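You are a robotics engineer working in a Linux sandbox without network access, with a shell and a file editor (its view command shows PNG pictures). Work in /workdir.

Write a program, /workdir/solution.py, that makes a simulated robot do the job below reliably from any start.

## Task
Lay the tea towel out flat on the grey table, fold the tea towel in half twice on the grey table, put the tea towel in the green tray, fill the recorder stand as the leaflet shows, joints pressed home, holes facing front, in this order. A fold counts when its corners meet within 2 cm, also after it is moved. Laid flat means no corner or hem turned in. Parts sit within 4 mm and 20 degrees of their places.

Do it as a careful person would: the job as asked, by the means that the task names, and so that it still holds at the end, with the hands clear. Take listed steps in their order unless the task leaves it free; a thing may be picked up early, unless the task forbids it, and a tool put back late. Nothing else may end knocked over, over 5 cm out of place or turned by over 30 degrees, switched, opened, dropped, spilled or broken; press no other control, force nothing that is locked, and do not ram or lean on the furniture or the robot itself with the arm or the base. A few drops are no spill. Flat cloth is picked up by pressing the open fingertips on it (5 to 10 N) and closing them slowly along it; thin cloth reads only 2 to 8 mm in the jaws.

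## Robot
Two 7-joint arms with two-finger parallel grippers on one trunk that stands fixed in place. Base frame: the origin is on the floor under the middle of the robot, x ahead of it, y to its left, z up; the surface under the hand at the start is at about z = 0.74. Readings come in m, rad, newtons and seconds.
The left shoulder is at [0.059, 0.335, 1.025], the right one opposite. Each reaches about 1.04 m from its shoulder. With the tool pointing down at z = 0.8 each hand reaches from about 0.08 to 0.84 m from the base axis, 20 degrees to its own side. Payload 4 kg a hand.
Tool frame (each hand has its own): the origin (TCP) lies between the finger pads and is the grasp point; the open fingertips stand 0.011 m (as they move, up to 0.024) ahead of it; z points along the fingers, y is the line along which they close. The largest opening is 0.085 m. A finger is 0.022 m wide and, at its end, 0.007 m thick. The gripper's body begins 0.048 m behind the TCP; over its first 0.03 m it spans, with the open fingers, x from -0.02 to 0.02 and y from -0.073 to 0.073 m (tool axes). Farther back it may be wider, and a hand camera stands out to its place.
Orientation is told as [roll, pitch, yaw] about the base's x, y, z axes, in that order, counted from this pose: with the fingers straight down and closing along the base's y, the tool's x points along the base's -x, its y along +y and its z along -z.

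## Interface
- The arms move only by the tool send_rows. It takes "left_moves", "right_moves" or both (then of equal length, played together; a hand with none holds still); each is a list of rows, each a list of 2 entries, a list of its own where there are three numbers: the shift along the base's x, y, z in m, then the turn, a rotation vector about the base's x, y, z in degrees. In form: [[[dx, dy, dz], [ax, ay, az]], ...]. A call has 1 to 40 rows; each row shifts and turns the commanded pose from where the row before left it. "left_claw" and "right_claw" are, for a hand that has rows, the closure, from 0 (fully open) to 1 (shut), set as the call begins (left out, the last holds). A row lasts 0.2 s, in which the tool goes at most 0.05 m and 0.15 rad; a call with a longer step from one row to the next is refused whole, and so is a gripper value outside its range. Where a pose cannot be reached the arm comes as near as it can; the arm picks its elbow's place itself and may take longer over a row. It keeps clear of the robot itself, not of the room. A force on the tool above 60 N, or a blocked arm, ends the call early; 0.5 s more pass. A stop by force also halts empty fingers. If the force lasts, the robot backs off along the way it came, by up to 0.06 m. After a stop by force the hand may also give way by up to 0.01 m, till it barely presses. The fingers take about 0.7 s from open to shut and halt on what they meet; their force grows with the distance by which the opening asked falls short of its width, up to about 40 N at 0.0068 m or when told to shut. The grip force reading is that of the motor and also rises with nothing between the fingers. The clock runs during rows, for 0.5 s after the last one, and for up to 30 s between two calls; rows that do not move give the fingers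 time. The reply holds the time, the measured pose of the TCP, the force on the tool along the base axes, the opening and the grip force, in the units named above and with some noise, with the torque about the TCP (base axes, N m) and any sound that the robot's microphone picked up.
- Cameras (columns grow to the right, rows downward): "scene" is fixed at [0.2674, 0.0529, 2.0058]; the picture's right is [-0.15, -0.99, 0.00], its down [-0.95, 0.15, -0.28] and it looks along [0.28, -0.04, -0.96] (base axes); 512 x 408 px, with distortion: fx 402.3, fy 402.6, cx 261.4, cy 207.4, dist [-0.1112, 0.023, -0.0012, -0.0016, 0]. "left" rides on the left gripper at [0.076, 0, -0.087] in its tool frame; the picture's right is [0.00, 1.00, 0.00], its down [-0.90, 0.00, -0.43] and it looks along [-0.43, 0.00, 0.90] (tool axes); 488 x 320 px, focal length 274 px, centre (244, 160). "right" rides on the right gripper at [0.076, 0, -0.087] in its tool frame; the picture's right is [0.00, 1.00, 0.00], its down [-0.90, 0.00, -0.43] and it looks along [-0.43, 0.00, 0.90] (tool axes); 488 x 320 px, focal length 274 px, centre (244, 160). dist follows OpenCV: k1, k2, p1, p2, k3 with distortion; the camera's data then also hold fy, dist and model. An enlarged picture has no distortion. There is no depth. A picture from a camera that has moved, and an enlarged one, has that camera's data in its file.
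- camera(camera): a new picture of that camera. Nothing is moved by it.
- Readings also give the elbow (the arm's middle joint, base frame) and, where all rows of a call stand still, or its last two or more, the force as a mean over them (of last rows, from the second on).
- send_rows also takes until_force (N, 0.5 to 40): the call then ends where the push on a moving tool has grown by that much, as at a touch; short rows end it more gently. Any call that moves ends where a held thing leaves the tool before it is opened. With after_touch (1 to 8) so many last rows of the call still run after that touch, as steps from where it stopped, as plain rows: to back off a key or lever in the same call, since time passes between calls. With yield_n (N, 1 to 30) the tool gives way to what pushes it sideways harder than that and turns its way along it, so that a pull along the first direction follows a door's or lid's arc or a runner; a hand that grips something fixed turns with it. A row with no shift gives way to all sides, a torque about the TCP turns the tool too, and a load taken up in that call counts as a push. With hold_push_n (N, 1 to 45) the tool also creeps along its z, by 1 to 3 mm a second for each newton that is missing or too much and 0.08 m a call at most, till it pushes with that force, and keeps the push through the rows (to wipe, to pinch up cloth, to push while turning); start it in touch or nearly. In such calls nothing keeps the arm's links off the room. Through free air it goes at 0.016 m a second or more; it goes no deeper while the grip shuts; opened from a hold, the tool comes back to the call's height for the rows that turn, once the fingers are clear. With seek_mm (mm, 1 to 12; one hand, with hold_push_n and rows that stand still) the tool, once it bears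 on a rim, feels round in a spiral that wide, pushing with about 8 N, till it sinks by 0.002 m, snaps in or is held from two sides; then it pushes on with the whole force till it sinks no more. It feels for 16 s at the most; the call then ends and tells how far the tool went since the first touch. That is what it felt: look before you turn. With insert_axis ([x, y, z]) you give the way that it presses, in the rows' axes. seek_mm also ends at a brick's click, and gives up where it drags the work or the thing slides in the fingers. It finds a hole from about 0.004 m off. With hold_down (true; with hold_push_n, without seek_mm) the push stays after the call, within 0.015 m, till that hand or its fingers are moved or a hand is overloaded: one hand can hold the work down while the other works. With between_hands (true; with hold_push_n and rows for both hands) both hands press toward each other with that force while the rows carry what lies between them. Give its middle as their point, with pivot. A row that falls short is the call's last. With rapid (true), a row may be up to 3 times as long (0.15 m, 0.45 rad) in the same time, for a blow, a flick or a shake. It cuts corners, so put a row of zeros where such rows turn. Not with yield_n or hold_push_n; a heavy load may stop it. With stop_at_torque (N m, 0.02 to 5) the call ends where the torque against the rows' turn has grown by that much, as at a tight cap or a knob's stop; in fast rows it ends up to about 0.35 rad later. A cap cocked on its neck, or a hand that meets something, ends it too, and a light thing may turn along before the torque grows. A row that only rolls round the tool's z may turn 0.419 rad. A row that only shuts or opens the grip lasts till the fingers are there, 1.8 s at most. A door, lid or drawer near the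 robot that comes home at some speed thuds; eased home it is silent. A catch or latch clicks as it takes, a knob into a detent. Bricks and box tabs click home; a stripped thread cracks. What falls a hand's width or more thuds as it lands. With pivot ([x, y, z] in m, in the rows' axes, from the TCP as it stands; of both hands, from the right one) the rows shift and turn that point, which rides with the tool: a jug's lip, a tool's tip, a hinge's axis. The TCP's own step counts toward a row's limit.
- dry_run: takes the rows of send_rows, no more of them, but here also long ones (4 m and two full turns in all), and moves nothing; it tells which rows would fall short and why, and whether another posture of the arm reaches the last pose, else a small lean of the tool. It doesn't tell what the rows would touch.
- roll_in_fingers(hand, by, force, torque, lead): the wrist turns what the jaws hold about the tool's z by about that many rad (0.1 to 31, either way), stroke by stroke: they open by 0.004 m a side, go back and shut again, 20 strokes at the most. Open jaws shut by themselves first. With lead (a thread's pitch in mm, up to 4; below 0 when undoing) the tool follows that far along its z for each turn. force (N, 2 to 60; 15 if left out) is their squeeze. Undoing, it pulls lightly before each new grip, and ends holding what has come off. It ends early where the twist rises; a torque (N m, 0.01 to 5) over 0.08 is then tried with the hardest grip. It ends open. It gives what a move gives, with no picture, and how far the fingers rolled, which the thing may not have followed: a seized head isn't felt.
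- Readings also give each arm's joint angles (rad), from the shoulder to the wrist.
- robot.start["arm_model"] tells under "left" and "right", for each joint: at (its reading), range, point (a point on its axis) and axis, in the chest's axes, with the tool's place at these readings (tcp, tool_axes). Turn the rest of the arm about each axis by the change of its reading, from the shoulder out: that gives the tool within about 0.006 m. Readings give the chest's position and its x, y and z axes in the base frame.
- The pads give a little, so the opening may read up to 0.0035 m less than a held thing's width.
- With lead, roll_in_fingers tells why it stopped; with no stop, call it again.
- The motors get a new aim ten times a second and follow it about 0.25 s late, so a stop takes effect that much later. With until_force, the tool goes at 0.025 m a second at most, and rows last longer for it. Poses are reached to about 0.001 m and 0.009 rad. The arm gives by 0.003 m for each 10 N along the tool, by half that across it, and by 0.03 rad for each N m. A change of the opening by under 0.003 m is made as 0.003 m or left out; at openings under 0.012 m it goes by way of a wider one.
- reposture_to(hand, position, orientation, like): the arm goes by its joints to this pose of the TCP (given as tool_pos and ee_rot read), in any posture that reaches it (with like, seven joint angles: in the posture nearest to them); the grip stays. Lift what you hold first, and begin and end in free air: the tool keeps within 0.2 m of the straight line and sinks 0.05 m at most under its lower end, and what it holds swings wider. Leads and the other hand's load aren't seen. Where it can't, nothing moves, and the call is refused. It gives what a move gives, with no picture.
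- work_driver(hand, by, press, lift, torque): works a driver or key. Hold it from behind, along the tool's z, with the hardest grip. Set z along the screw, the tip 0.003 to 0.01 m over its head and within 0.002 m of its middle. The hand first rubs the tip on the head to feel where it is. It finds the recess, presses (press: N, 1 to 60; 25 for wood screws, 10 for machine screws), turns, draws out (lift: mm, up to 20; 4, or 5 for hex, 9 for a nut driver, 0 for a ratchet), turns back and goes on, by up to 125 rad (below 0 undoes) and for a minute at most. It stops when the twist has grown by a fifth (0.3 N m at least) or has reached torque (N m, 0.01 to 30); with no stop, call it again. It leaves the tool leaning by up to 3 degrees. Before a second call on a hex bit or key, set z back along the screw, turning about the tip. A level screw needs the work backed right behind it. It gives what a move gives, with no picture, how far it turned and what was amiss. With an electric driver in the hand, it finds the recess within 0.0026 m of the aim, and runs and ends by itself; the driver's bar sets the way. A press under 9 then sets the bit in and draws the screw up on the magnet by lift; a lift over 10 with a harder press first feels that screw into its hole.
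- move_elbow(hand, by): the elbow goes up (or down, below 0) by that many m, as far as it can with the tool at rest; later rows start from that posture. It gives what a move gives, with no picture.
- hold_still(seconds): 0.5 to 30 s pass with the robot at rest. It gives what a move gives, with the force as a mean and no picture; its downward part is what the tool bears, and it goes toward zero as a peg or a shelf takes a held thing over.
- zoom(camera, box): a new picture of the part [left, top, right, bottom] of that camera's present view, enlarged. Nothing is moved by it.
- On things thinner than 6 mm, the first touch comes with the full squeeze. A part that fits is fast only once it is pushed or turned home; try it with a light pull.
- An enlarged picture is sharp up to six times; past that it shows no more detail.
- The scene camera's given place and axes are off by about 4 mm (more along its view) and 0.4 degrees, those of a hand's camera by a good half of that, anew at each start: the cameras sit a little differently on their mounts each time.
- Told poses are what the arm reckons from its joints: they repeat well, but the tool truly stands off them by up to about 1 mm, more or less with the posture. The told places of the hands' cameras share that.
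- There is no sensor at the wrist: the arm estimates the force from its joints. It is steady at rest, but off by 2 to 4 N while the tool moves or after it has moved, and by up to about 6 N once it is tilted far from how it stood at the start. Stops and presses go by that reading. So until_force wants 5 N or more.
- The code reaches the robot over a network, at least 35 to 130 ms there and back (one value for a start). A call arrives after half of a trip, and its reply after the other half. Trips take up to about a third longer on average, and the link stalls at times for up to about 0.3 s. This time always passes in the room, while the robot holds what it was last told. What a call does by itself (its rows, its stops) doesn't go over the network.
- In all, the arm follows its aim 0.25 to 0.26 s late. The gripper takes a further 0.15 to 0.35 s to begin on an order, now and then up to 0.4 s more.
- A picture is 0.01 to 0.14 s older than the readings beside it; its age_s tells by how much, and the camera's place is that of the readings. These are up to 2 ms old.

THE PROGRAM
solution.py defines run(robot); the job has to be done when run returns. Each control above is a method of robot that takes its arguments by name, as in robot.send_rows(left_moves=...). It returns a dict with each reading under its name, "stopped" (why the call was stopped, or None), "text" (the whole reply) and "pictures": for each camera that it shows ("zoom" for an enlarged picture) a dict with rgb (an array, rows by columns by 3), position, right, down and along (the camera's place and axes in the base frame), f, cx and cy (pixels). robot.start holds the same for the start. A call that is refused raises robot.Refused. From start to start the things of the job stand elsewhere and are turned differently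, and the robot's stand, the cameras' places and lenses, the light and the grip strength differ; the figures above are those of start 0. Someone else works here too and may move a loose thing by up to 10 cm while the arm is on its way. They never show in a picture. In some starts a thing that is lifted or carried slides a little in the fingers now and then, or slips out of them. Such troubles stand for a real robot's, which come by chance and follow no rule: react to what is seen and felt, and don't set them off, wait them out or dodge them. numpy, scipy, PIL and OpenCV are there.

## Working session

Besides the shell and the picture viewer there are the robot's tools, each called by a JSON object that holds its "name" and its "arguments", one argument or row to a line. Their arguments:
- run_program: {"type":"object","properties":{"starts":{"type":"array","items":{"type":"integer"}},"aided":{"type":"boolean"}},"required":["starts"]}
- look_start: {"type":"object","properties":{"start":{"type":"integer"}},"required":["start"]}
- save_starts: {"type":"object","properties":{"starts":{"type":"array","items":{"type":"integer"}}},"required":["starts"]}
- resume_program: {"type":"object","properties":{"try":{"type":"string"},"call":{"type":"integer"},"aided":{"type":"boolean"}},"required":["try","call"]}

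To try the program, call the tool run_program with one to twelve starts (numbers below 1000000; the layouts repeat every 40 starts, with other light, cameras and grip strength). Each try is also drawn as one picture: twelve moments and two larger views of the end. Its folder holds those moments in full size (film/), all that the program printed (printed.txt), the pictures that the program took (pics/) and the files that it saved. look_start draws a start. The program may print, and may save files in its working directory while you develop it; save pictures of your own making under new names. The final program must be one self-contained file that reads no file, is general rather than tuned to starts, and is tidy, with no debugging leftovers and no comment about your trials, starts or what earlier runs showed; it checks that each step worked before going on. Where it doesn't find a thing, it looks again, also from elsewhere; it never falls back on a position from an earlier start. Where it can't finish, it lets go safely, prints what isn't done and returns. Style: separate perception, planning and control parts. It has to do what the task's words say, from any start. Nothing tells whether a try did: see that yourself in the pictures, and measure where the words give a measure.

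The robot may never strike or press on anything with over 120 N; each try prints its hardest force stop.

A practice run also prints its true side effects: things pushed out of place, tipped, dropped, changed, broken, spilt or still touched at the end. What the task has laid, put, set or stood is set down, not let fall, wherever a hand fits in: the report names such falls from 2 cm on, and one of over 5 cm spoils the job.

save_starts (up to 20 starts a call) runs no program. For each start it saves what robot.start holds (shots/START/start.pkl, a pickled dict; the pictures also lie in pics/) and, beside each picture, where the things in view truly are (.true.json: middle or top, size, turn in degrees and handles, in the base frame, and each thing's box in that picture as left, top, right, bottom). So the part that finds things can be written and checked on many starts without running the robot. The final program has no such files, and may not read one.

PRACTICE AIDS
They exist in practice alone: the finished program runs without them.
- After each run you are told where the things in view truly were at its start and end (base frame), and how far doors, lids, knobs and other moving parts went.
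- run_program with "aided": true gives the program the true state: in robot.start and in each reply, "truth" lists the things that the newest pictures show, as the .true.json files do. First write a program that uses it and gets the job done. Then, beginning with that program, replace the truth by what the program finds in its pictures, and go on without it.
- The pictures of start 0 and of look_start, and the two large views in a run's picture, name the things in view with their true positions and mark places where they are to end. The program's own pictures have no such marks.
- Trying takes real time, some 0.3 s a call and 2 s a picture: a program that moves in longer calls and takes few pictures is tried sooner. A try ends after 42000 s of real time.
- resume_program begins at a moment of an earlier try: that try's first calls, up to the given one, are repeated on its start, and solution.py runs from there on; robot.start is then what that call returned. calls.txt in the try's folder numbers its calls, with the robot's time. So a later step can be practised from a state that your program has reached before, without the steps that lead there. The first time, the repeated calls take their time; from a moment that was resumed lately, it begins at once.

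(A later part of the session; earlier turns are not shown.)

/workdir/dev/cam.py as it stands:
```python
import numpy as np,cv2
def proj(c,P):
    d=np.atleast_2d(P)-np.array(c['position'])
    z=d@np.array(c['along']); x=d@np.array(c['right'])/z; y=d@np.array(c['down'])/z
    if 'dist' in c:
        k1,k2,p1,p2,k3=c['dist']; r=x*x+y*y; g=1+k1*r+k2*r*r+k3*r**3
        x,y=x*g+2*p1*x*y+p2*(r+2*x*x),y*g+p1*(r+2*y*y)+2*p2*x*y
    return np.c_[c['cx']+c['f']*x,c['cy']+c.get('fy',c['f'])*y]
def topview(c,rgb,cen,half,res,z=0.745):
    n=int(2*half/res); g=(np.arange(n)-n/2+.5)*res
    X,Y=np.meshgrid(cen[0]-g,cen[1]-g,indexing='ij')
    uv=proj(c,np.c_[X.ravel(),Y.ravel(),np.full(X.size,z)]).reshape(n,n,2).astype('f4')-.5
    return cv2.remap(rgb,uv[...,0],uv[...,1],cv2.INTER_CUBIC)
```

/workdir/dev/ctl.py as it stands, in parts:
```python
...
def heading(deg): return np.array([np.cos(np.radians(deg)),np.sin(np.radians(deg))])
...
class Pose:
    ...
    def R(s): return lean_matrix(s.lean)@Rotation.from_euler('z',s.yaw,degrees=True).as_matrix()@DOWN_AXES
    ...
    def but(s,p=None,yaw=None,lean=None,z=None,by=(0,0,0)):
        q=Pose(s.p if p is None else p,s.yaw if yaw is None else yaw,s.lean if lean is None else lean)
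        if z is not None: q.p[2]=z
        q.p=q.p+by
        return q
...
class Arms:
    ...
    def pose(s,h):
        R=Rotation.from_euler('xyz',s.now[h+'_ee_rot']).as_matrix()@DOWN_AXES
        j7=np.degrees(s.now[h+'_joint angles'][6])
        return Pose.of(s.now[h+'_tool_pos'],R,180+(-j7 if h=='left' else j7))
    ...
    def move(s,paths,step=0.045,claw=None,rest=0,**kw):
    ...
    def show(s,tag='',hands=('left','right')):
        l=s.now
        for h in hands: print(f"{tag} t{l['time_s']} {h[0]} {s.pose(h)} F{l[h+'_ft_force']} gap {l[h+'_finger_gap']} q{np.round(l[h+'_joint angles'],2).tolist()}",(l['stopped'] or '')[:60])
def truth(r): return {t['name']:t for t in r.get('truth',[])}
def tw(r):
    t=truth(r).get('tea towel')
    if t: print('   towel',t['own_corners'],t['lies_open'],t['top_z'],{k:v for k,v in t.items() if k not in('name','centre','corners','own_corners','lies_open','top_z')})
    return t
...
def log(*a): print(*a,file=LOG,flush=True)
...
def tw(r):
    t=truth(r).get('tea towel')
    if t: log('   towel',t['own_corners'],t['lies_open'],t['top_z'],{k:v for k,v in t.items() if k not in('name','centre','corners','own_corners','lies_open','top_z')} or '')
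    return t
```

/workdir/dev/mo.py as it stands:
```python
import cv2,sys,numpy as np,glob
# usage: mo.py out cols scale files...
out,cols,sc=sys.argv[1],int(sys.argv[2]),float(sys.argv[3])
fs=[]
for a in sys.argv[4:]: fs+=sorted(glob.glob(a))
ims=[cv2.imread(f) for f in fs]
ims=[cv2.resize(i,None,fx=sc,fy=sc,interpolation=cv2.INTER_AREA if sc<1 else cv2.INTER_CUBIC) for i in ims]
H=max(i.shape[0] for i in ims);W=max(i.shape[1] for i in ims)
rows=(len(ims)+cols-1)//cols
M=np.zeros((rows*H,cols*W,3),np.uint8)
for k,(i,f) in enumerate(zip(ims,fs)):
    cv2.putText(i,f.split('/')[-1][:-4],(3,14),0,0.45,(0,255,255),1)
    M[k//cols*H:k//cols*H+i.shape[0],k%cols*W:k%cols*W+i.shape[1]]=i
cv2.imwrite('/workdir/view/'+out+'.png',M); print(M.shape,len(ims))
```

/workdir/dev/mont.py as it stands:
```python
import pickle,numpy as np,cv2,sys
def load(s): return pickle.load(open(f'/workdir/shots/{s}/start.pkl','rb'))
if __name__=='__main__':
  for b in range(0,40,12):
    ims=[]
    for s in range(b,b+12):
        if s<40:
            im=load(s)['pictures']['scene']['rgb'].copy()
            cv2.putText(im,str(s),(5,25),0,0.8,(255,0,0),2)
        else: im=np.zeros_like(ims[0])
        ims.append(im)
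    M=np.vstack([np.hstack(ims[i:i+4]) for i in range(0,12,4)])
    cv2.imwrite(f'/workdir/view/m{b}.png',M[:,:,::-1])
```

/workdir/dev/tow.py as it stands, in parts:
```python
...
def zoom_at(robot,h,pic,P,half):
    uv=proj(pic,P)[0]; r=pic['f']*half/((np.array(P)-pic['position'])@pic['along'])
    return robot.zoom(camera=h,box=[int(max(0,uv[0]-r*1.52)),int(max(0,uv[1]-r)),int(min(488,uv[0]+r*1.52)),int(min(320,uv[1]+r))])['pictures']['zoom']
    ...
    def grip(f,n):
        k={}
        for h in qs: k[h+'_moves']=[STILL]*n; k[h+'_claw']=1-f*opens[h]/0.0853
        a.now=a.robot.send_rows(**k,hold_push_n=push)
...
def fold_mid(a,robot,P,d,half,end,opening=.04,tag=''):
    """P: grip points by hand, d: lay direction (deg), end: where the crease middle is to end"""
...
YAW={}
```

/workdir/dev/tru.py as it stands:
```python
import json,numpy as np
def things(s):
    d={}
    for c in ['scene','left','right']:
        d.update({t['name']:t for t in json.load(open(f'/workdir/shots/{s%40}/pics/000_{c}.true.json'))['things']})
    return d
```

View /workdir/view/a.png

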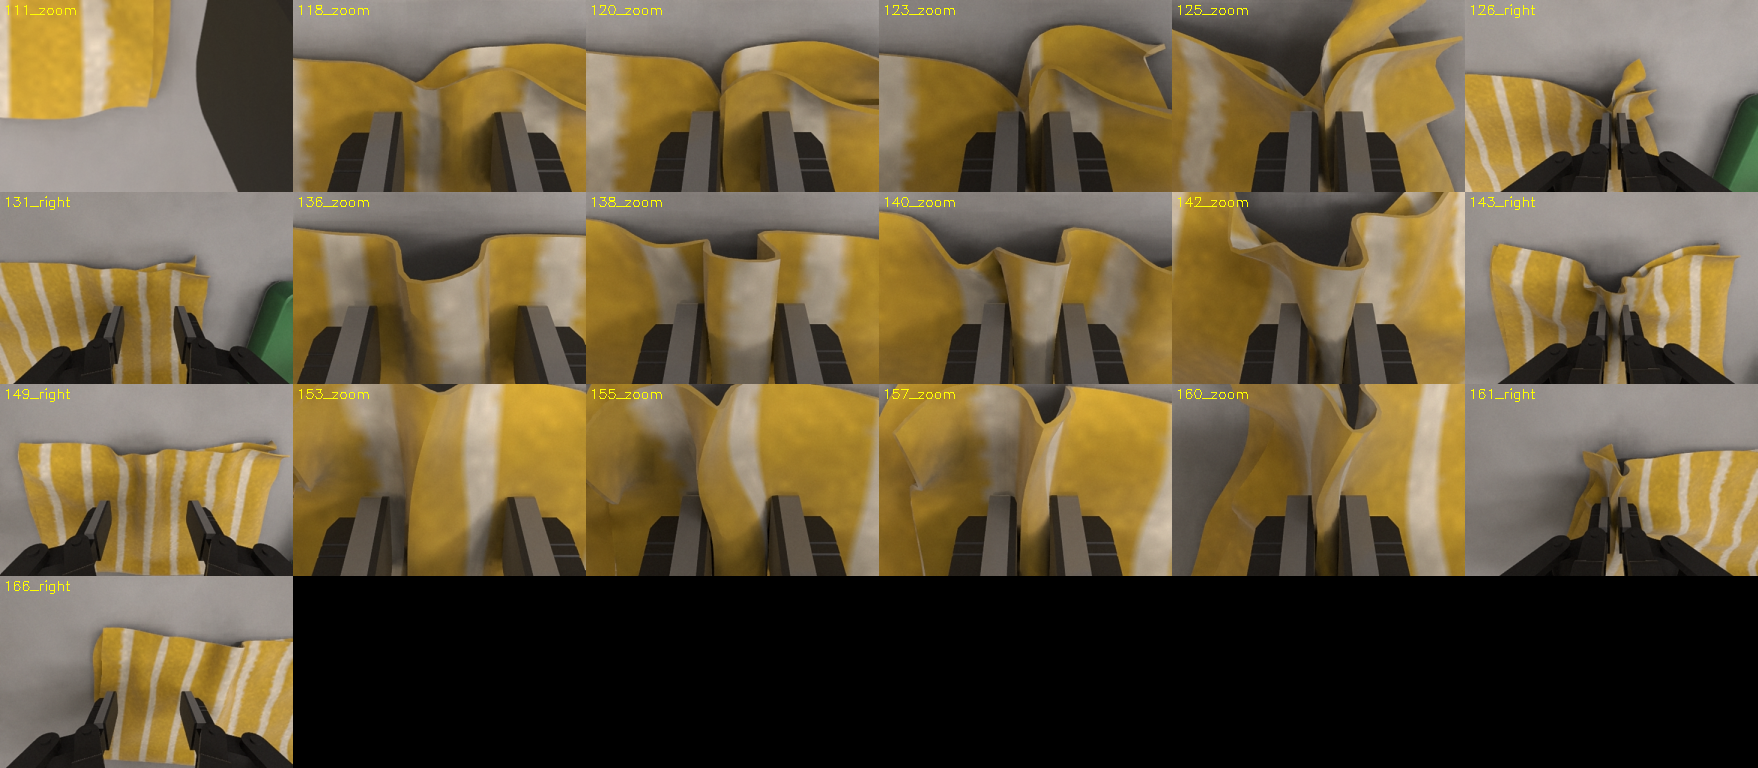

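```bash
cd /workdir && cat >> dev/ctl.py <<'E'
def popparam():
    import json
    f='/workdir/dev/params.json'; L=json.load(open(f)); json.dump(L[1:],open(f,'w')); log('PARAM',L[0]); return L[0]
E
echo '[[0.04,0.113],[0.04,0.120],[0.075,0.113]]' > dev/params.json
cat > solution.py <<'E'
import sys,os
sys.path.insert(0,'/workdir/dev')
from tow import *
def run(robot):
    a=Arms(robot); a.grip(H,0); o,y=popparam()
    YAW.update(left=180,right=360)
    a.move({'left':Pose([0.69,0.17,0.86],180),'right':Pose([0.5,0.03,0.86],360)})
    fold_mid(a,robot,{'left':np.array([0.675,y]),'right':np.array([0.535,y])},90,0.145,np.array([0.6,0.16]),opening=o)
    a.move({'left':Pose([0.68,0.17,0.92],180,(25,0)),'right':Pose([0.45,-0.15,0.9],300)},claw=0)
    a.move({'left':Pose([0.53,0.09,0.92],180,(25,0))})
    tw(robot.camera(camera='left'))
E
```

```text
(no output)
```

{"name": "resume_program", "arguments": {
  "try": "runs/013_start1",
  "call": 85,
  "aided": true
}}

```text
start 1: the program ran to its end; ended at 174 s after 17 calls; force stops 0; side effects: none; picture: runs/019_start1/film.png
truly, at the start (base frame, m): tea towel middle [0.645, -0.029, 0.756], its own corners [[0.527, -0.063, 0.772], [0.603, -0.026, 0.741], [0.762, -0.101, 0.758], [0.63, 0.097, 0.741]], 29% lying open; grey table top [0.724, -0.016, 0.74], turned -88.0 degrees; towel tray top [0.657, 0.32, 0.744], turned -91.0 degrees; recorder stand middle [0.624, -0.255, 0.765], turned -87.0 degrees; cleaning rod middle [0.773, -0.402, 0.855], turned -81.0 degrees; cream foot joint middle [0.571, -0.372, 0.781], turned -81.0 degrees; red foot joint middle [0.518, -0.449, 0.781], turned -81.0 degrees; blue foot joint middle [0.508, -0.382, 0.781], turned -81.0 degrees; cream middle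 joint middle [0.645, -0.429, 0.835], turned -81.0 degrees; cream head joint middle [0.697, -0.352, 0.811], turned -81.0 degrees; red middle joint middle [0.708, -0.419, 0.835], turned -81.0 degrees; red head joint middle [0.634, -0.362, 0.811], turned -81.0 degrees; blue middle joint middle [0.761, -0.342, 0.835], turned -81.0 degrees; blue head joint middle [0.582, -0.439, 0.811], turned -81.0 degrees; drying board middle [0.64, -0.395, 0.759], turned -81.0 degrees; green tray middle [0.657, 0.32, 0.755], turned -91.0 degrees
truly, at the end (base frame, m): tea towel middle [0.591, 0.103, 0.746], its own corners [[0.487, 0.056, 0.761], [0.505, 0.026, 0.741], [0.502, 0.033, 0.752], [0.515, 0.061, 0.741]], 26% lying open; grey table top [0.724, -0.016, 0.74], turned -88.0 degrees; towel tray top [0.658, 0.44, 0.744], turned -90.0 degrees; recorder stand middle [0.624, -0.255, 0.765], turned -87.0 degrees; cleaning rod middle [0.773, -0.402, 0.855], turned -81.0 degrees; cream foot joint middle [0.571, -0.372, 0.781], turned -81.0 degrees; red foot joint middle [0.518, -0.449, 0.781], turned -81.0 degrees; blue foot joint middle [0.508, -0.382, 0.781], turned -81.0 degrees; cream middle joint middle [0.645, -0.429, 0.835], turned -81.0 degrees; cream head joint middle [0.697, -0.352, 0.811], turned -81.0 degrees; red middle joint middle [0.708, -0.419, 0.835], turned -81.0 degrees; red head joint middle [0.634, -0.362, 0.811], turned -81.0 degrees; blue middle joint middle [0.761, -0.342, 0.835], turned -81.0 degrees; blue head joint middle [0.582, -0.439, 0.811], turned -81.0 degrees; drying board middle [0.64, -0.395, 0.759], turned -81.0 degrees; green tray middle [0.658, 0.44, 0.755], turned -90.0 degrees
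```

{"name": "resume_program", "arguments": {
  "try": "runs/013_start1",
  "call": 85,
  "aided": true
}}

```text
start 1: the program ran to its end; ended at 175 s after 17 calls; force stops 0; side effects: none; picture: runs/020_start1/film.png
truly, at the start (base frame, m): tea towel middle [0.645, -0.029, 0.756], its own corners [[0.527, -0.063, 0.772], [0.603, -0.026, 0.741], [0.762, -0.101, 0.758], [0.63, 0.097, 0.741]], 29% lying open; grey table top [0.724, -0.016, 0.74], turned -88.0 degrees; towel tray top [0.657, 0.32, 0.744], turned -91.0 degrees; recorder stand middle [0.624, -0.255, 0.765], turned -87.0 degrees; cleaning rod middle [0.773, -0.402, 0.855], turned -81.0 degrees; cream foot joint middle [0.571, -0.372, 0.781], turned -81.0 degrees; red foot joint middle [0.518, -0.449, 0.781], turned -81.0 degrees; blue foot joint middle [0.508, -0.382, 0.781], turned -81.0 degrees; cream middle joint middle [0.645, -0.429, 0.835], turned -81.0 degrees; cream head joint middle [0.697, -0.352, 0.811], turned -81.0 degrees; red middle joint middle [0.708, -0.419, 0.835], turned -81.0 degrees; red head joint middle [0.634, -0.362, 0.811], turned -81.0 degrees; blue middle joint middle [0.761, -0.342, 0.835], turned -81.0 degrees; blue head joint middle [0.582, -0.439, 0.811], turned -81.0 degrees; drying board middle [0.64, -0.395, 0.759], turned -81.0 degrees; green tray middle [0.657, 0.32, 0.755], turned -91.0 degrees
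truly, at the end (base frame, m): tea towel middle [0.592, 0.107, 0.747], its own corners [[0.494, 0.052, 0.755], [0.507, 0.018, 0.741], [0.505, 0.027, 0.744], [0.516, 0.069, 0.741]], 27% lying open; grey table top [0.724, -0.016, 0.74], turned -88.0 degrees; towel tray top [0.658, 0.44, 0.744], turned -90.0 degrees; recorder stand middle [0.624, -0.255, 0.765], turned -87.0 degrees; cleaning rod middle [0.773, -0.402, 0.855], turned -81.0 degrees; cream foot joint middle [0.571, -0.372, 0.781], turned -81.0 degrees; red foot joint middle [0.518, -0.449, 0.781], turned -81.0 degrees; blue foot joint middle [0.508, -0.382, 0.781], turned -81.0 degrees; cream middle joint middle [0.645, -0.429, 0.835], turned -81.0 degrees; cream head joint middle [0.697, -0.352, 0.811], turned -81.0 degrees; red middle joint middle [0.708, -0.419, 0.835], turned -81.0 degrees; red head joint middle [0.634, -0.362, 0.811], turned -81.0 degrees; blue middle joint middle [0.761, -0.342, 0.835], turned -81.0 degrees; blue head joint middle [0.582, -0.439, 0.811], turned -81.0 degrees; drying board middle [0.64, -0.395, 0.759], turned -81.0 degrees; green tray middle [0.658, 0.44, 0.755], turned -90.0 degrees
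```

{"name": "resume_program", "arguments": {
  "try": "runs/013_start1",
  "call": 85,
  "aided": true
}}

```text
start 1: the program ran to its end; ended at 178 s after 17 calls; force stops 0; side effects: none; picture: runs/021_start1/film.png
truly, at the start (base frame, m): tea towel middle [0.645, -0.029, 0.756], its own corners [[0.527, -0.063, 0.772], [0.603, -0.026, 0.741], [0.762, -0.101, 0.758], [0.63, 0.097, 0.741]], 29% lying open; grey table top [0.724, -0.016, 0.74], turned -88.0 degrees; towel tray top [0.657, 0.32, 0.744], turned -91.0 degrees; recorder stand middle [0.624, -0.255, 0.765], turned -87.0 degrees; cleaning rod middle [0.773, -0.402, 0.855], turned -81.0 degrees; cream foot joint middle [0.571, -0.372, 0.781], turned -81.0 degrees; red foot joint middle [0.518, -0.449, 0.781], turned -81.0 degrees; blue foot joint middle [0.508, -0.382, 0.781], turned -81.0 degrees; cream middle joint middle [0.645, -0.429, 0.835], turned -81.0 degrees; cream head joint middle [0.697, -0.352, 0.811], turned -81.0 degrees; red middle joint middle [0.708, -0.419, 0.835], turned -81.0 degrees; red head joint middle [0.634, -0.362, 0.811], turned -81.0 degrees; blue middle joint middle [0.761, -0.342, 0.835], turned -81.0 degrees; blue head joint middle [0.582, -0.439, 0.811], turned -81.0 degrees; drying board middle [0.64, -0.395, 0.759], turned -81.0 degrees; green tray middle [0.657, 0.32, 0.755], turned -91.0 degrees
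truly, at the end (base frame, m): tea towel middle [0.588, 0.118, 0.746], its own corners [[0.499, 0.068, 0.754], [0.499, 0.039, 0.741], [0.487, 0.076, 0.749], [0.51, 0.078, 0.741]], 27% lying open; grey table top [0.724, -0.016, 0.74], turned -88.0 degrees; towel tray top [0.658, 0.44, 0.744], turned -90.0 degrees; recorder stand middle [0.624, -0.255, 0.765], turned -87.0 degrees; cleaning rod middle [0.773, -0.402, 0.855], turned -81.0 degrees; cream foot joint middle [0.571, -0.372, 0.781], turned -81.0 degrees; red foot joint middle [0.518, -0.449, 0.781], turned -81.0 degrees; blue foot joint middle [0.508, -0.382, 0.781], turned -81.0 degrees; cream middle joint middle [0.645, -0.429, 0.835], turned -81.0 degrees; cream head joint middle [0.697, -0.352, 0.811], turned -81.0 degrees; red middle joint middle [0.708, -0.419, 0.835], turned -81.0 degrees; red head joint middle [0.634, -0.362, 0.811], turned -81.0 degrees; blue middle joint middle [0.761, -0.342, 0.835], turned -81.0 degrees; blue head joint middle [0.582, -0.439, 0.811], turned -81.0 degrees; drying board middle [0.64, -0.395, 0.759], turned -81.0 degrees; green tray middle [0.658, 0.44, 0.755], turned -90.0 degrees
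```

```bash
cd /workdir && for r in 019 020 021; do cat runs/${r}_start1/log.txt | cut -c1-200; done; python dev/mo.py a 3 1 'runs/019_start1/pics/1[1-9]*[tf].png' 'runs/020_start1/pics/1[1-9]*[tf].png' 'runs/021_start1/pics/1[1-9]*[tf].png'
```

```text
PARAM [0.04, 0.113]
push t154.4 l [0.675 0.113 0.765] y180 l[ 0. -0.] F[-0.8, -0.7, 2.7] g0.0405 | r [0.536 0.114 0.765] y360 l[ 0. -0.] F[0.5, -1.6, 7.3] g0.0405 
shut t158.6 l [0.676 0.113 0.766] y180 l[ 1. -0.] F[-0.4, 1.9, 7.6] g0.0043 | r [0.536 0.115 0.768] y360 l[1. 0.] F[3.1, 0.3, 6.6] g0.0041 
up t162.8 l [ 0.668 -0.016  0.925] y180 l[ 4. -2.] F[-2.4, 0.7, -0.5] g0.0043 | r [ 0.529 -0.016  0.923] y360 l[-0. -0.] F[1.3, -0.2, -0.1] g0.0041 
   towel [[0.496, -0.036, 0.782], [0.509, -0.041, 0.756], [0.505, -0.04, 0.771], [0.514, -0.007, 0.769]] 0.08 0.914 
laid t166.2 l [0.67  0.159 0.773] y180 l[ 0. -0.] F[0.3, 0.2, 1.5] g0.0043 | r [0.531 0.162 0.776] y360 l[-0. -0.] F[-0.4, -1.9, 6.1] g0.0043 
   towel [[0.49, 0.055, 0.765], [0.507, 0.025, 0.741], [0.504, 0.031, 0.754], [0.517, 0.059, 0.741]] 0.25 0.766 
   towel [[0.487, 0.056, 0.761], [0.505, 0.026, 0.741], [0.502, 0.033, 0.752], [0.515, 0.061, 0.741]] 0.26 0.763 
PARAM [0.04, 0.12]
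push t154.6 l [0.675 0.12  0.765] y180 l[ 0. -0.] F[-0.9, -0.9, 2.8] g0.0405 | r [0.536 0.12  0.765] y360 l[ 0. -0.] F[-0.1, -2.3, 7.8] g0.0405 
shut t158.5 l [0.676 0.119 0.766] y180 l[-0. -0.] F[-1.2, 1.7, 6.5] g0.0036 | r [0.537 0.121 0.767] y360 l[1. 0.] F[1.3, -2.1, 7.3] g0.0056 
up t163.0 l [ 0.668 -0.016  0.924] y180 l[ 4. -2.] F[-2.8, -0.3, -0.5] g0.0036 | r [ 0.529 -0.015  0.924] y360 l[-0.  0.] F[1.7, -0.6, 0.3] g0.0056 
   towel [[0.498, -0.016, 0.78], [0.51, -0.017, 0.756], [0.502, -0.019, 0.771], [0.514, 0.017, 0.772]] 0.08 0.915 
laid t166.4 l [0.67  0.159 0.773] y180 l[-0. -0.] F[-0.7, -0.2, 1.5] g0.0036 | r [0.53  0.161 0.774] y360 l[-0.  0.] F[0.8, -2.8, 5.0] g0.0056 
   towel [[0.494, 0.052, 0.754], [0.508, 0.019, 0.741], [0.505, 0.031, 0.742], [0.517, 0.069, 0.741]] 0.26 0.766 
   towel [[0.494, 0.052, 0.755], [0.507, 0.018, 0.741], [0.505, 0.027, 0.744], [0.516, 0.069, 0.741]] 0.27 0.768 
PARAM [0.075, 0.113]
push t154.5 l [0.675 0.113 0.764] y180 l[-0. -0.] F[-0.6, -0.6, 1.7] g0.0752 | r [0.535 0.112 0.76 ] y360 l[-0.  0.] F[1.1, -2.0, 0.0] g0.0752 
shut t161.9 l [0.676 0.113 0.766] y180 l[0. 0.] F[-0.1, 2.8, 6.9] g0.0076 | r [0.537 0.115 0.768] y360 l[0. 0.] F[2.1, -0.2, 6.9] g0.006 
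up t166.2 l [ 0.668 -0.016  0.925] y180 l[ 4. -3.] F[0.4, 0.0, 0.3] g0.0036 | r [ 0.528 -0.016  0.921] y360 l[-0. -0.] F[1.5, -0.7, -0.5] g0.0048 
   towel [[0.488, -0.036, 0.796], [0.501, -0.036, 0.769], [0.483, -0.024, 0.822], [0.507, 0.001, 0.782]] 0.08 0.923 
laid t169.8 l [0.671 0.158 0.777] y180 l[ 0. -1.] F[-0.2, -2.5, 7.9] g0.0043 | r [0.531 0.162 0.777] y360 l[0. 0.] F[0.1, -2.6, 5.9] g0.0048 
   towel [[0.498, 0.068, 0.753], [0.497, 0.039, 0.741], [0.486, 0.076, 0.749], [0.509, 0.077, 0.741]] 0.23 0.778 
   towel [[0.499, 0.068, 0.754], [0.499, 0.039, 0.741], [0.487, 0.076, 0.749], [0.51, 0.078, 0.741]] 0.27 0.77 
(960, 1464, 3) 9
```

View /workdir/view/a.png

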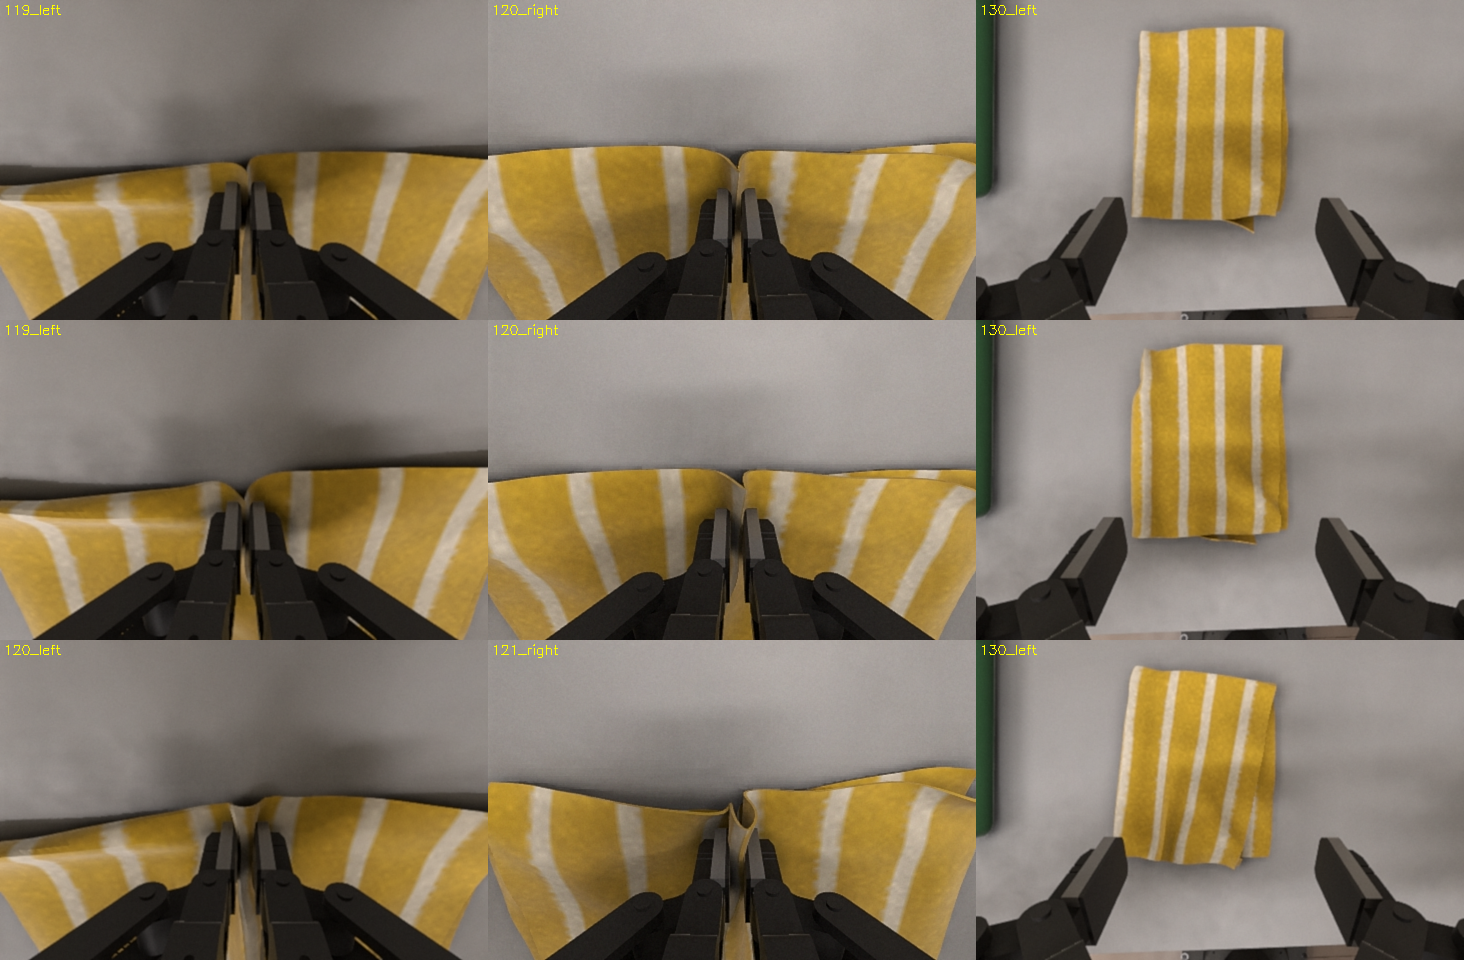

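```bash
cd /workdir
cat > solution.py <<'E'
import sys,os
sys.path.insert(0,'/workdir/dev')
from tow import *
def run(robot):
    a=Arms(robot); a.grip(H,0); h='left'
    a.move({'left':Pose([0.5,0.25,0.86],135),'right':Pose([0.42,-0.1,0.9],225,(0,0))})
    a.move({'right':Pose([0.40,0.10,0.84],240,(15,35))})
    def see(tag):
        r=robot.camera(camera='right'); t=tw(r); zoom_at(robot,'right',r['pictures']['right'],[0.514,0.263,0.75],0.04)
    see(0)
    c=np.array([0.511,0.265]); u=heading(-45)
    q=Pose([*(c+u*0.012),0.80],45)
    a.move({h:q},claw=1.0); a.move({h:q.but(p=[*(c+u*0.002),0.769])},step=0.01)
    a.grip([h],1,4,hold_push_n=10); a.show('press',[h]); see(1)
    a.move({h:a.pose(h).but(z=0.82)},step=0.02); see(2)
    a.move({h:q.but(p=[*(c+u*0.018),0.769])},step=0.02)
    a.grip([h],1,4,hold_push_n=10); a.show('press',[h]); see(1)
    a.move({h:a.pose(h).but(z=0.82)},step=0.02); see(2)
    a.move({h:q.but(p=[*(c+u*0.002),0.769])},step=0.02)
    a.grip([h],1,20,hold_push_n=25); a.show('press',[h]); see(1)
    a.move({h:a.pose(h).but(z=0.82)},step=0.02); see(2)
    robot.hold_still(seconds=10); see(3)
E
```

```text
(no output)
```

{"name": "resume_program", "arguments": {
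  "try": "runs/013_start1",
  "call": 85,
  "aided": true
}}

```text
start 1: the program ran to its end; ended at 181 s after 30 calls; force stops 0; side effects: none; picture: runs/022_start1/film.png
truly, at the start (base frame, m): tea towel middle [0.645, -0.029, 0.756], its own corners [[0.527, -0.063, 0.772], [0.603, -0.026, 0.741], [0.762, -0.101, 0.758], [0.63, 0.097, 0.741]], 29% lying open; grey table top [0.724, -0.016, 0.74], turned -88.0 degrees; towel tray top [0.657, 0.32, 0.744], turned -91.0 degrees; recorder stand middle [0.624, -0.255, 0.765], turned -87.0 degrees; cleaning rod middle [0.773, -0.402, 0.855], turned -81.0 degrees; cream foot joint middle [0.571, -0.372, 0.781], turned -81.0 degrees; red foot joint middle [0.518, -0.449, 0.781], turned -81.0 degrees; blue foot joint middle [0.508, -0.382, 0.781], turned -81.0 degrees; cream middle joint middle [0.645, -0.429, 0.835], turned -81.0 degrees; cream head joint middle [0.697, -0.352, 0.811], turned -81.0 degrees; red middle joint middle [0.708, -0.419, 0.835], turned -81.0 degrees; red head joint middle [0.634, -0.362, 0.811], turned -81.0 degrees; blue middle joint middle [0.761, -0.342, 0.835], turned -81.0 degrees; blue head joint middle [0.582, -0.439, 0.811], turned -81.0 degrees; drying board middle [0.64, -0.395, 0.759], turned -81.0 degrees; green tray middle [0.657, 0.32, 0.755], turned -91.0 degrees
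truly, at the end (base frame, m): tea towel middle [0.597, 0.115, 0.743], its own corners [[0.513, 0.251, 0.741], [0.514, -0.032, 0.741], [0.512, -0.027, 0.747], [0.51, 0.266, 0.748]], 49% lying open; grey table top [0.724, -0.016, 0.74], turned -88.0 degrees; towel tray top [0.658, 0.44, 0.744], turned -90.0 degrees; recorder stand middle [0.624, -0.255, 0.765], turned -87.0 degrees; cleaning rod middle [0.773, -0.402, 0.855], turned -81.0 degrees; cream foot joint middle [0.571, -0.372, 0.781], turned -81.0 degrees; red foot joint middle [0.518, -0.449, 0.781], turned -81.0 degrees; blue foot joint middle [0.508, -0.382, 0.781], turned -81.0 degrees; cream middle joint middle [0.645, -0.429, 0.835], turned -81.0 degrees; cream head joint middle [0.697, -0.352, 0.811], turned -81.0 degrees; red middle joint middle [0.708, -0.419, 0.835], turned -81.0 degrees; red head joint middle [0.634, -0.362, 0.811], turned -81.0 degrees; blue middle joint middle [0.761, -0.342, 0.835], turned -81.0 degrees; blue head joint middle [0.582, -0.439, 0.811], turned -81.0 degrees; green tray middle [0.658, 0.44, 0.755], turned -90.0 degrees
```

```bash
cd /workdir && for r in 022; do cat runs/${r}_start1/log.txt | cut -c1-200; done; python dev/mo.py a 4 0.8 'runs/022_start1/pics/1[1-9]*zoom.png'
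```

```text
   towel [[0.513, 0.252, 0.741], [0.514, -0.032, 0.741], [0.512, -0.027, 0.746], [0.514, 0.263, 0.755]] 0.49 0.757 
press t157.8 l [0.513 0.263 0.765] y45 l[ 0. -0.] F[0.0, 2.7, 10.0] g0.0 
   towel [[0.514, 0.251, 0.741], [0.514, -0.032, 0.741], [0.512, -0.027, 0.746], [0.509, 0.264, 0.74]] 0.49 0.757 
   towel [[0.513, 0.251, 0.741], [0.514, -0.032, 0.741], [0.512, -0.027, 0.746], [0.51, 0.266, 0.748]] 0.49 0.757 
press t161.8 l [0.525 0.252 0.766] y45 l[ 0. -0.] F[-1.2, 0.5, 11.1] g0.0 
   towel [[0.515, 0.251, 0.74], [0.514, -0.032, 0.741], [0.512, -0.027, 0.746], [0.511, 0.266, 0.743]] 0.49 0.757 
   towel [[0.513, 0.251, 0.741], [0.514, -0.032, 0.741], [0.512, -0.027, 0.746], [0.51, 0.266, 0.747]] 0.49 0.757 
press t169.1 l [0.514 0.264 0.765] y45 l[ 0. -0.] F[-1.7, 1.4, 24.8] g0.0 
   towel [[0.515, 0.251, 0.741], [0.514, -0.032, 0.741], [0.512, -0.027, 0.747], [0.51, 0.265, 0.74]] 0.49 0.757 
   towel [[0.513, 0.251, 0.741], [0.514, -0.032, 0.741], [0.512, -0.027, 0.747], [0.51, 0.266, 0.748]] 0.49 0.757 
   towel [[0.513, 0.251, 0.741], [0.514, -0.032, 0.741], [0.512, -0.027, 0.747], [0.51, 0.266, 0.748]] 0.49 0.757 
(768, 1560, 3) 9
```

View /workdir/view/a.png

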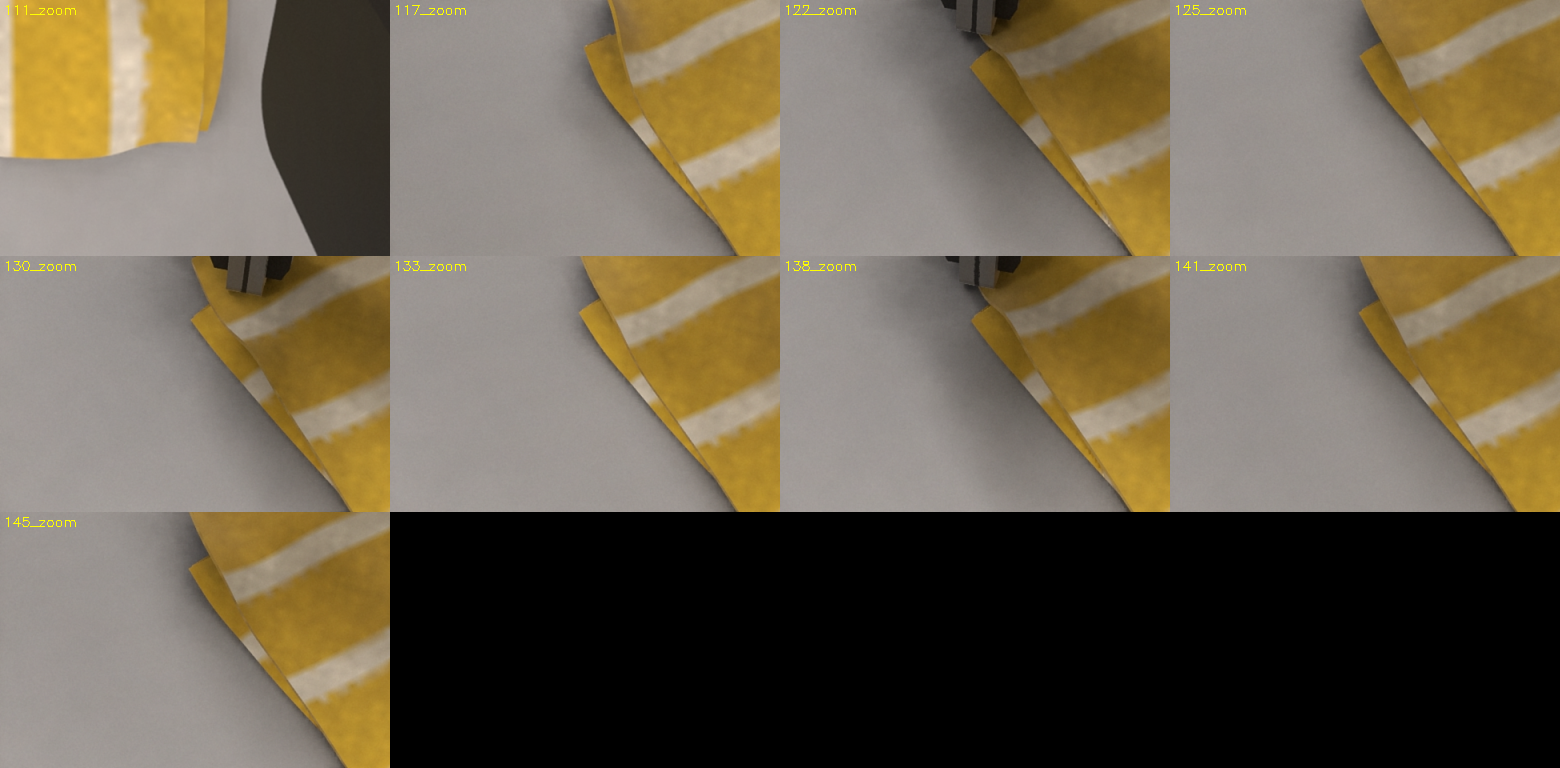

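```bash
cd /workdir
cat > dev/heaps.py <<'E'
import sys; sys.path.insert(0,'/workdir/dev')
from mont import load; from tru import things; from cam import *
ims=[]
for s in range(40):
    S=load(s); t=things(s).get('tea towel'); C=np.array(t['own_corners']); cen=np.array(t['centre'])
    best=None
    for c in ('left','right'):
        p=S['pictures'][c]; uv=proj(p,C); m=min(uv[:,0].min(),488-uv[:,0].max(),uv[:,1].min(),230-uv[:,1].max())
        if best is None or m>best[0]: best=(m,p)
    if best[0]<0: continue
    p=best[1]; im=topview(p,p['rgb'],cen,0.17,0.001,0.75).copy()
    for k,c in enumerate(C):
        q=np.array(p['position']); c2=q+(c-q)*(0.75-q[2])/(c[2]-q[2])
        u,v=int(170-(c2[1]-cen[1])*1000),int(170-(c2[0]-cen[0])*1000)
        cv2.circle(im,(u,v),3,(255,0,0),-1); cv2.putText(im,f'{k}:{int((c[2]-.74)*1000)}',(u+4,v),0,0.45,(0,0,255),1)
    cv2.putText(im,str(s),(4,20),0,0.7,(255,0,0),2); ims.append(im)
print(len(ims)); ims=ims[:15]
while len(ims)%5: ims.append(ims[0]*0)
cv2.imwrite('/workdir/view/a.png',np.vstack([np.hstack(ims[i:i+5]) for i in range(0,len(ims),5)])[:,:,::-1])
E
python dev/heaps.py
```

```text
5
```

View /workdir/view/a.png

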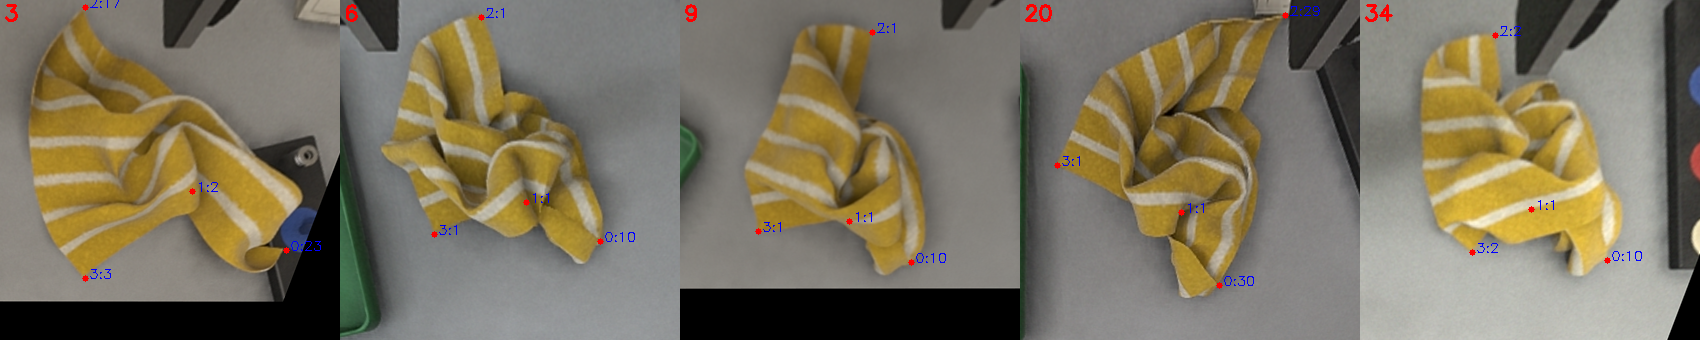

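```bash
cd /workdir && cat >> dev/ctl.py <<'E'
import pickle
CAM=np.array([0.076,0,-0.087]); TILT=25.5
def eye(at,azim,tilt,dist):
    """pose whose camera looks at `at` along azimuth azim, tilt deg off straight down"""
    q=Pose([0,0,0],180+azim,heading(azim)*(tilt+TILT))
    d=np.array([*(heading(azim)*np.sin(np.radians(tilt))),-np.cos(np.radians(tilt))])
    q.p=np.array(at)-d*dist-q.R@CAM
    return q
def snap(robot,h,store,tag,box=None):
    r=robot.zoom(camera=h,box=box) if box else robot.camera(camera=h)
    p=dict(r['pictures']['zoom' if box else h]); p['truth']=r.get('truth'); p['tag']=tag; p['hand']=h; store.append(p); return p
E
cat > solution.py <<'E'
import sys,os
sys.path.insert(0,'/workdir/dev')
from tow import *
def run(robot):
    a=Arms(robot); S=[]; T=truth(robot.start)
    def go(**k):
        a.move(k,claw=0)
        for h,q in k.items():
            e=np.linalg.norm(a.pose(h).p-q.p)
            if e>0.004: log('short',h,q,a.pose(h),a.now['text'][-10:])
    def snp(h,tag,box=None):
        p=snap(robot,h,S,tag,box); T.update({t['name']:t for t in p['truth'] or []})
    go(left=Pose([0.42,0.28,1.15],90,(10,0)),right=Pose([0.42,-0.25,1.15],270,(10,0)))
    for x in (0.42,0.62):
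        go(left=eye([x+.03,0.3,0.74],0,0,0.5),right=eye([x+.03,-0.25,0.74],0,0,0.5))
        snp('left','survey'); snp('right','survey')
    c=np.array(T['tea towel']['centre'])
    go(left=eye([c[0]+.02,c[1],0.74],0,0,0.45),right=eye([0.5,-0.42,0.74],0,0,0.5))
    snp('left','towel'); snp('left','towel',[122,60,366,220])
    go(left=eye([0.5,0.4,0.74],0,0,0.5))
    b=np.array(T['drying board']['centre']); s=np.array(T['recorder stand']['centre'])
    b[2]=0.8
    for az,t,d in ((0,0,0.42),(0,35,0.4),(35,35,0.4),(-45,30,0.4)):
        go(right=eye(b,az,t,d)); snp('right','board'); snp('right','board',[102,50,386,236])
    for az,t,d in ((0,0,0.42),(20,30,0.4)):
        go(right=eye(s,az,t,d)); snp('right','stand'); snp('right','stand',[102,50,386,236])
    pickle.dump((S,T),open('views.pkl','wb'))
E
python - <<'E'
import sys; sys.path.insert(0,'/workdir/dev')
from tru import things
for k,v in things(1).items(): print(v)
E
```

```text
{'name': 'tea towel', 'centre': [0.645, -0.029, 0.756], 'corners': [[0.762, -0.101, 0.758], [0.764, 0.024, 0.745], [0.63, 0.097, 0.741], [0.522, -0.064, 0.743]], 'top_z': 0.794, 'own_corners': [[0.527, -0.063, 0.772], [0.603, -0.026, 0.741], [0.762, -0.101, 0.758], [0.63, 0.097, 0.741]], 'lies_open': 0.29, 'box': [409, 109, 488, 248]}
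{'name': 'grey table', 'top': [0.724, -0.016, 0.74], 'size': [1.18, 0.62], 'yaw': -88.0}
{'name': 'towel tray', 'top': [0.657, 0.32, 0.744], 'size': [0.219, 0.274], 'yaw': -91.0}
{'name': 'recorder stand', 'centre': [0.624, -0.255, 0.765], 'size': [0.07, 0.27, 0.05], 'yaw': -87.0, 'tilt': 0, 'foot_top_z': [0.74, 0.79], 'box': [309, 87, 368, 241]}
{'name': 'cleaning rod', 'centre': [0.773, -0.402, 0.855], 'size': [0.013, 0.013, 0.21], 'yaw': -81.0, 'tilt': 4, 'foot_top_z': [0.749, 0.96], 'box': [242, 248, 251, 320]}
{'name': 'cream foot joint', 'centre': [0.571, -0.372, 0.781], 'size': [0.031, 0.031, 0.062], 'yaw': -81.0, 'tilt': 0, 'foot_top_z': [0.75, 0.812], 'box': [255, 132, 279, 167]}
{'name': 'red foot joint', 'centre': [0.518, -0.449, 0.781], 'size': [0.031, 0.031, 0.062], 'yaw': -81.0, 'tilt': 0, 'foot_top_z': [0.75, 0.812], 'box': [199, 98, 225, 131]}
{'name': 'blue foot joint', 'centre': [0.508, -0.382, 0.781], 'size': [0.031, 0.031, 0.062], 'yaw': -81.0, 'tilt': 0, 'foot_top_z': [0.75, 0.812], 'box': [249, 90, 274, 124]}
{'name': 'cream middle joint', 'centre': [0.645, -0.429, 0.835], 'size': [0.024, 0.024, 0.171], 'yaw': -81.0, 'tilt': 0, 'foot_top_z': [0.75, 0.921], 'box': [214, 178, 236, 263]}
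{'name': 'cream head joint', 'centre': [0.697, -0.352, 0.811], 'size': [0.032, 0.032, 0.122], 'yaw': -81.0, 'tilt': 0, 'foot_top_z': [0.75, 0.872], 'box': [269, 222, 292, 264]}
{'name': 'red middle joint', 'centre': [0.708, -0.419, 0.835], 'size': [0.024, 0.024, 0.171], 'yaw': -81.0, 'tilt': 0, 'foot_top_z': [0.75, 0.921], 'box': [224, 209, 242, 301]}
{'name': 'red head joint', 'centre': [0.634, -0.362, 0.811], 'size': [0.032, 0.032, 0.122], 'yaw': -81.0, 'tilt': 0, 'foot_top_z': [0.75, 0.872], 'box': [261, 168, 288, 228]}
{'name': 'blue middle joint', 'centre': [0.761, -0.342, 0.835], 'size': [0.024, 0.024, 0.171], 'yaw': -81.0, 'tilt': 0, 'foot_top_z': [0.75, 0.921], 'box': [275, 259, 299, 320]}
{'name': 'blue head joint', 'centre': [0.582, -0.439, 0.811], 'size': [0.032, 0.032, 0.122], 'yaw': -81.0, 'tilt': 0, 'foot_top_z': [0.75, 0.872], 'box': [205, 138, 233, 193]}
{'name': 'drying board', 'centre': [0.64, -0.395, 0.759], 'size': [0.115, 0.31, 0.038], 'yaw': -81.0, 'tilt': 0, 'foot_top_z': [0.74, 0.778], 'box': [195, 79, 291, 253]}
{'name': 'green tray', 'centre': [0.657, 0.32, 0.755], 'size': [0.225, 0.28, 0.03], 'yaw': -91.0, 'tilt': 0, 'foot_top_z': [0.74, 0.77]}
```

```bash
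cd /workdir && sed -i 's/(35,35,0.4),(-45,30,0.4)/(-25,35,0.4),(-70,30,0.4)/; s/(20,30,0.4)/(0,35,0.4)/' solution.py
```

```text
(no output)
```

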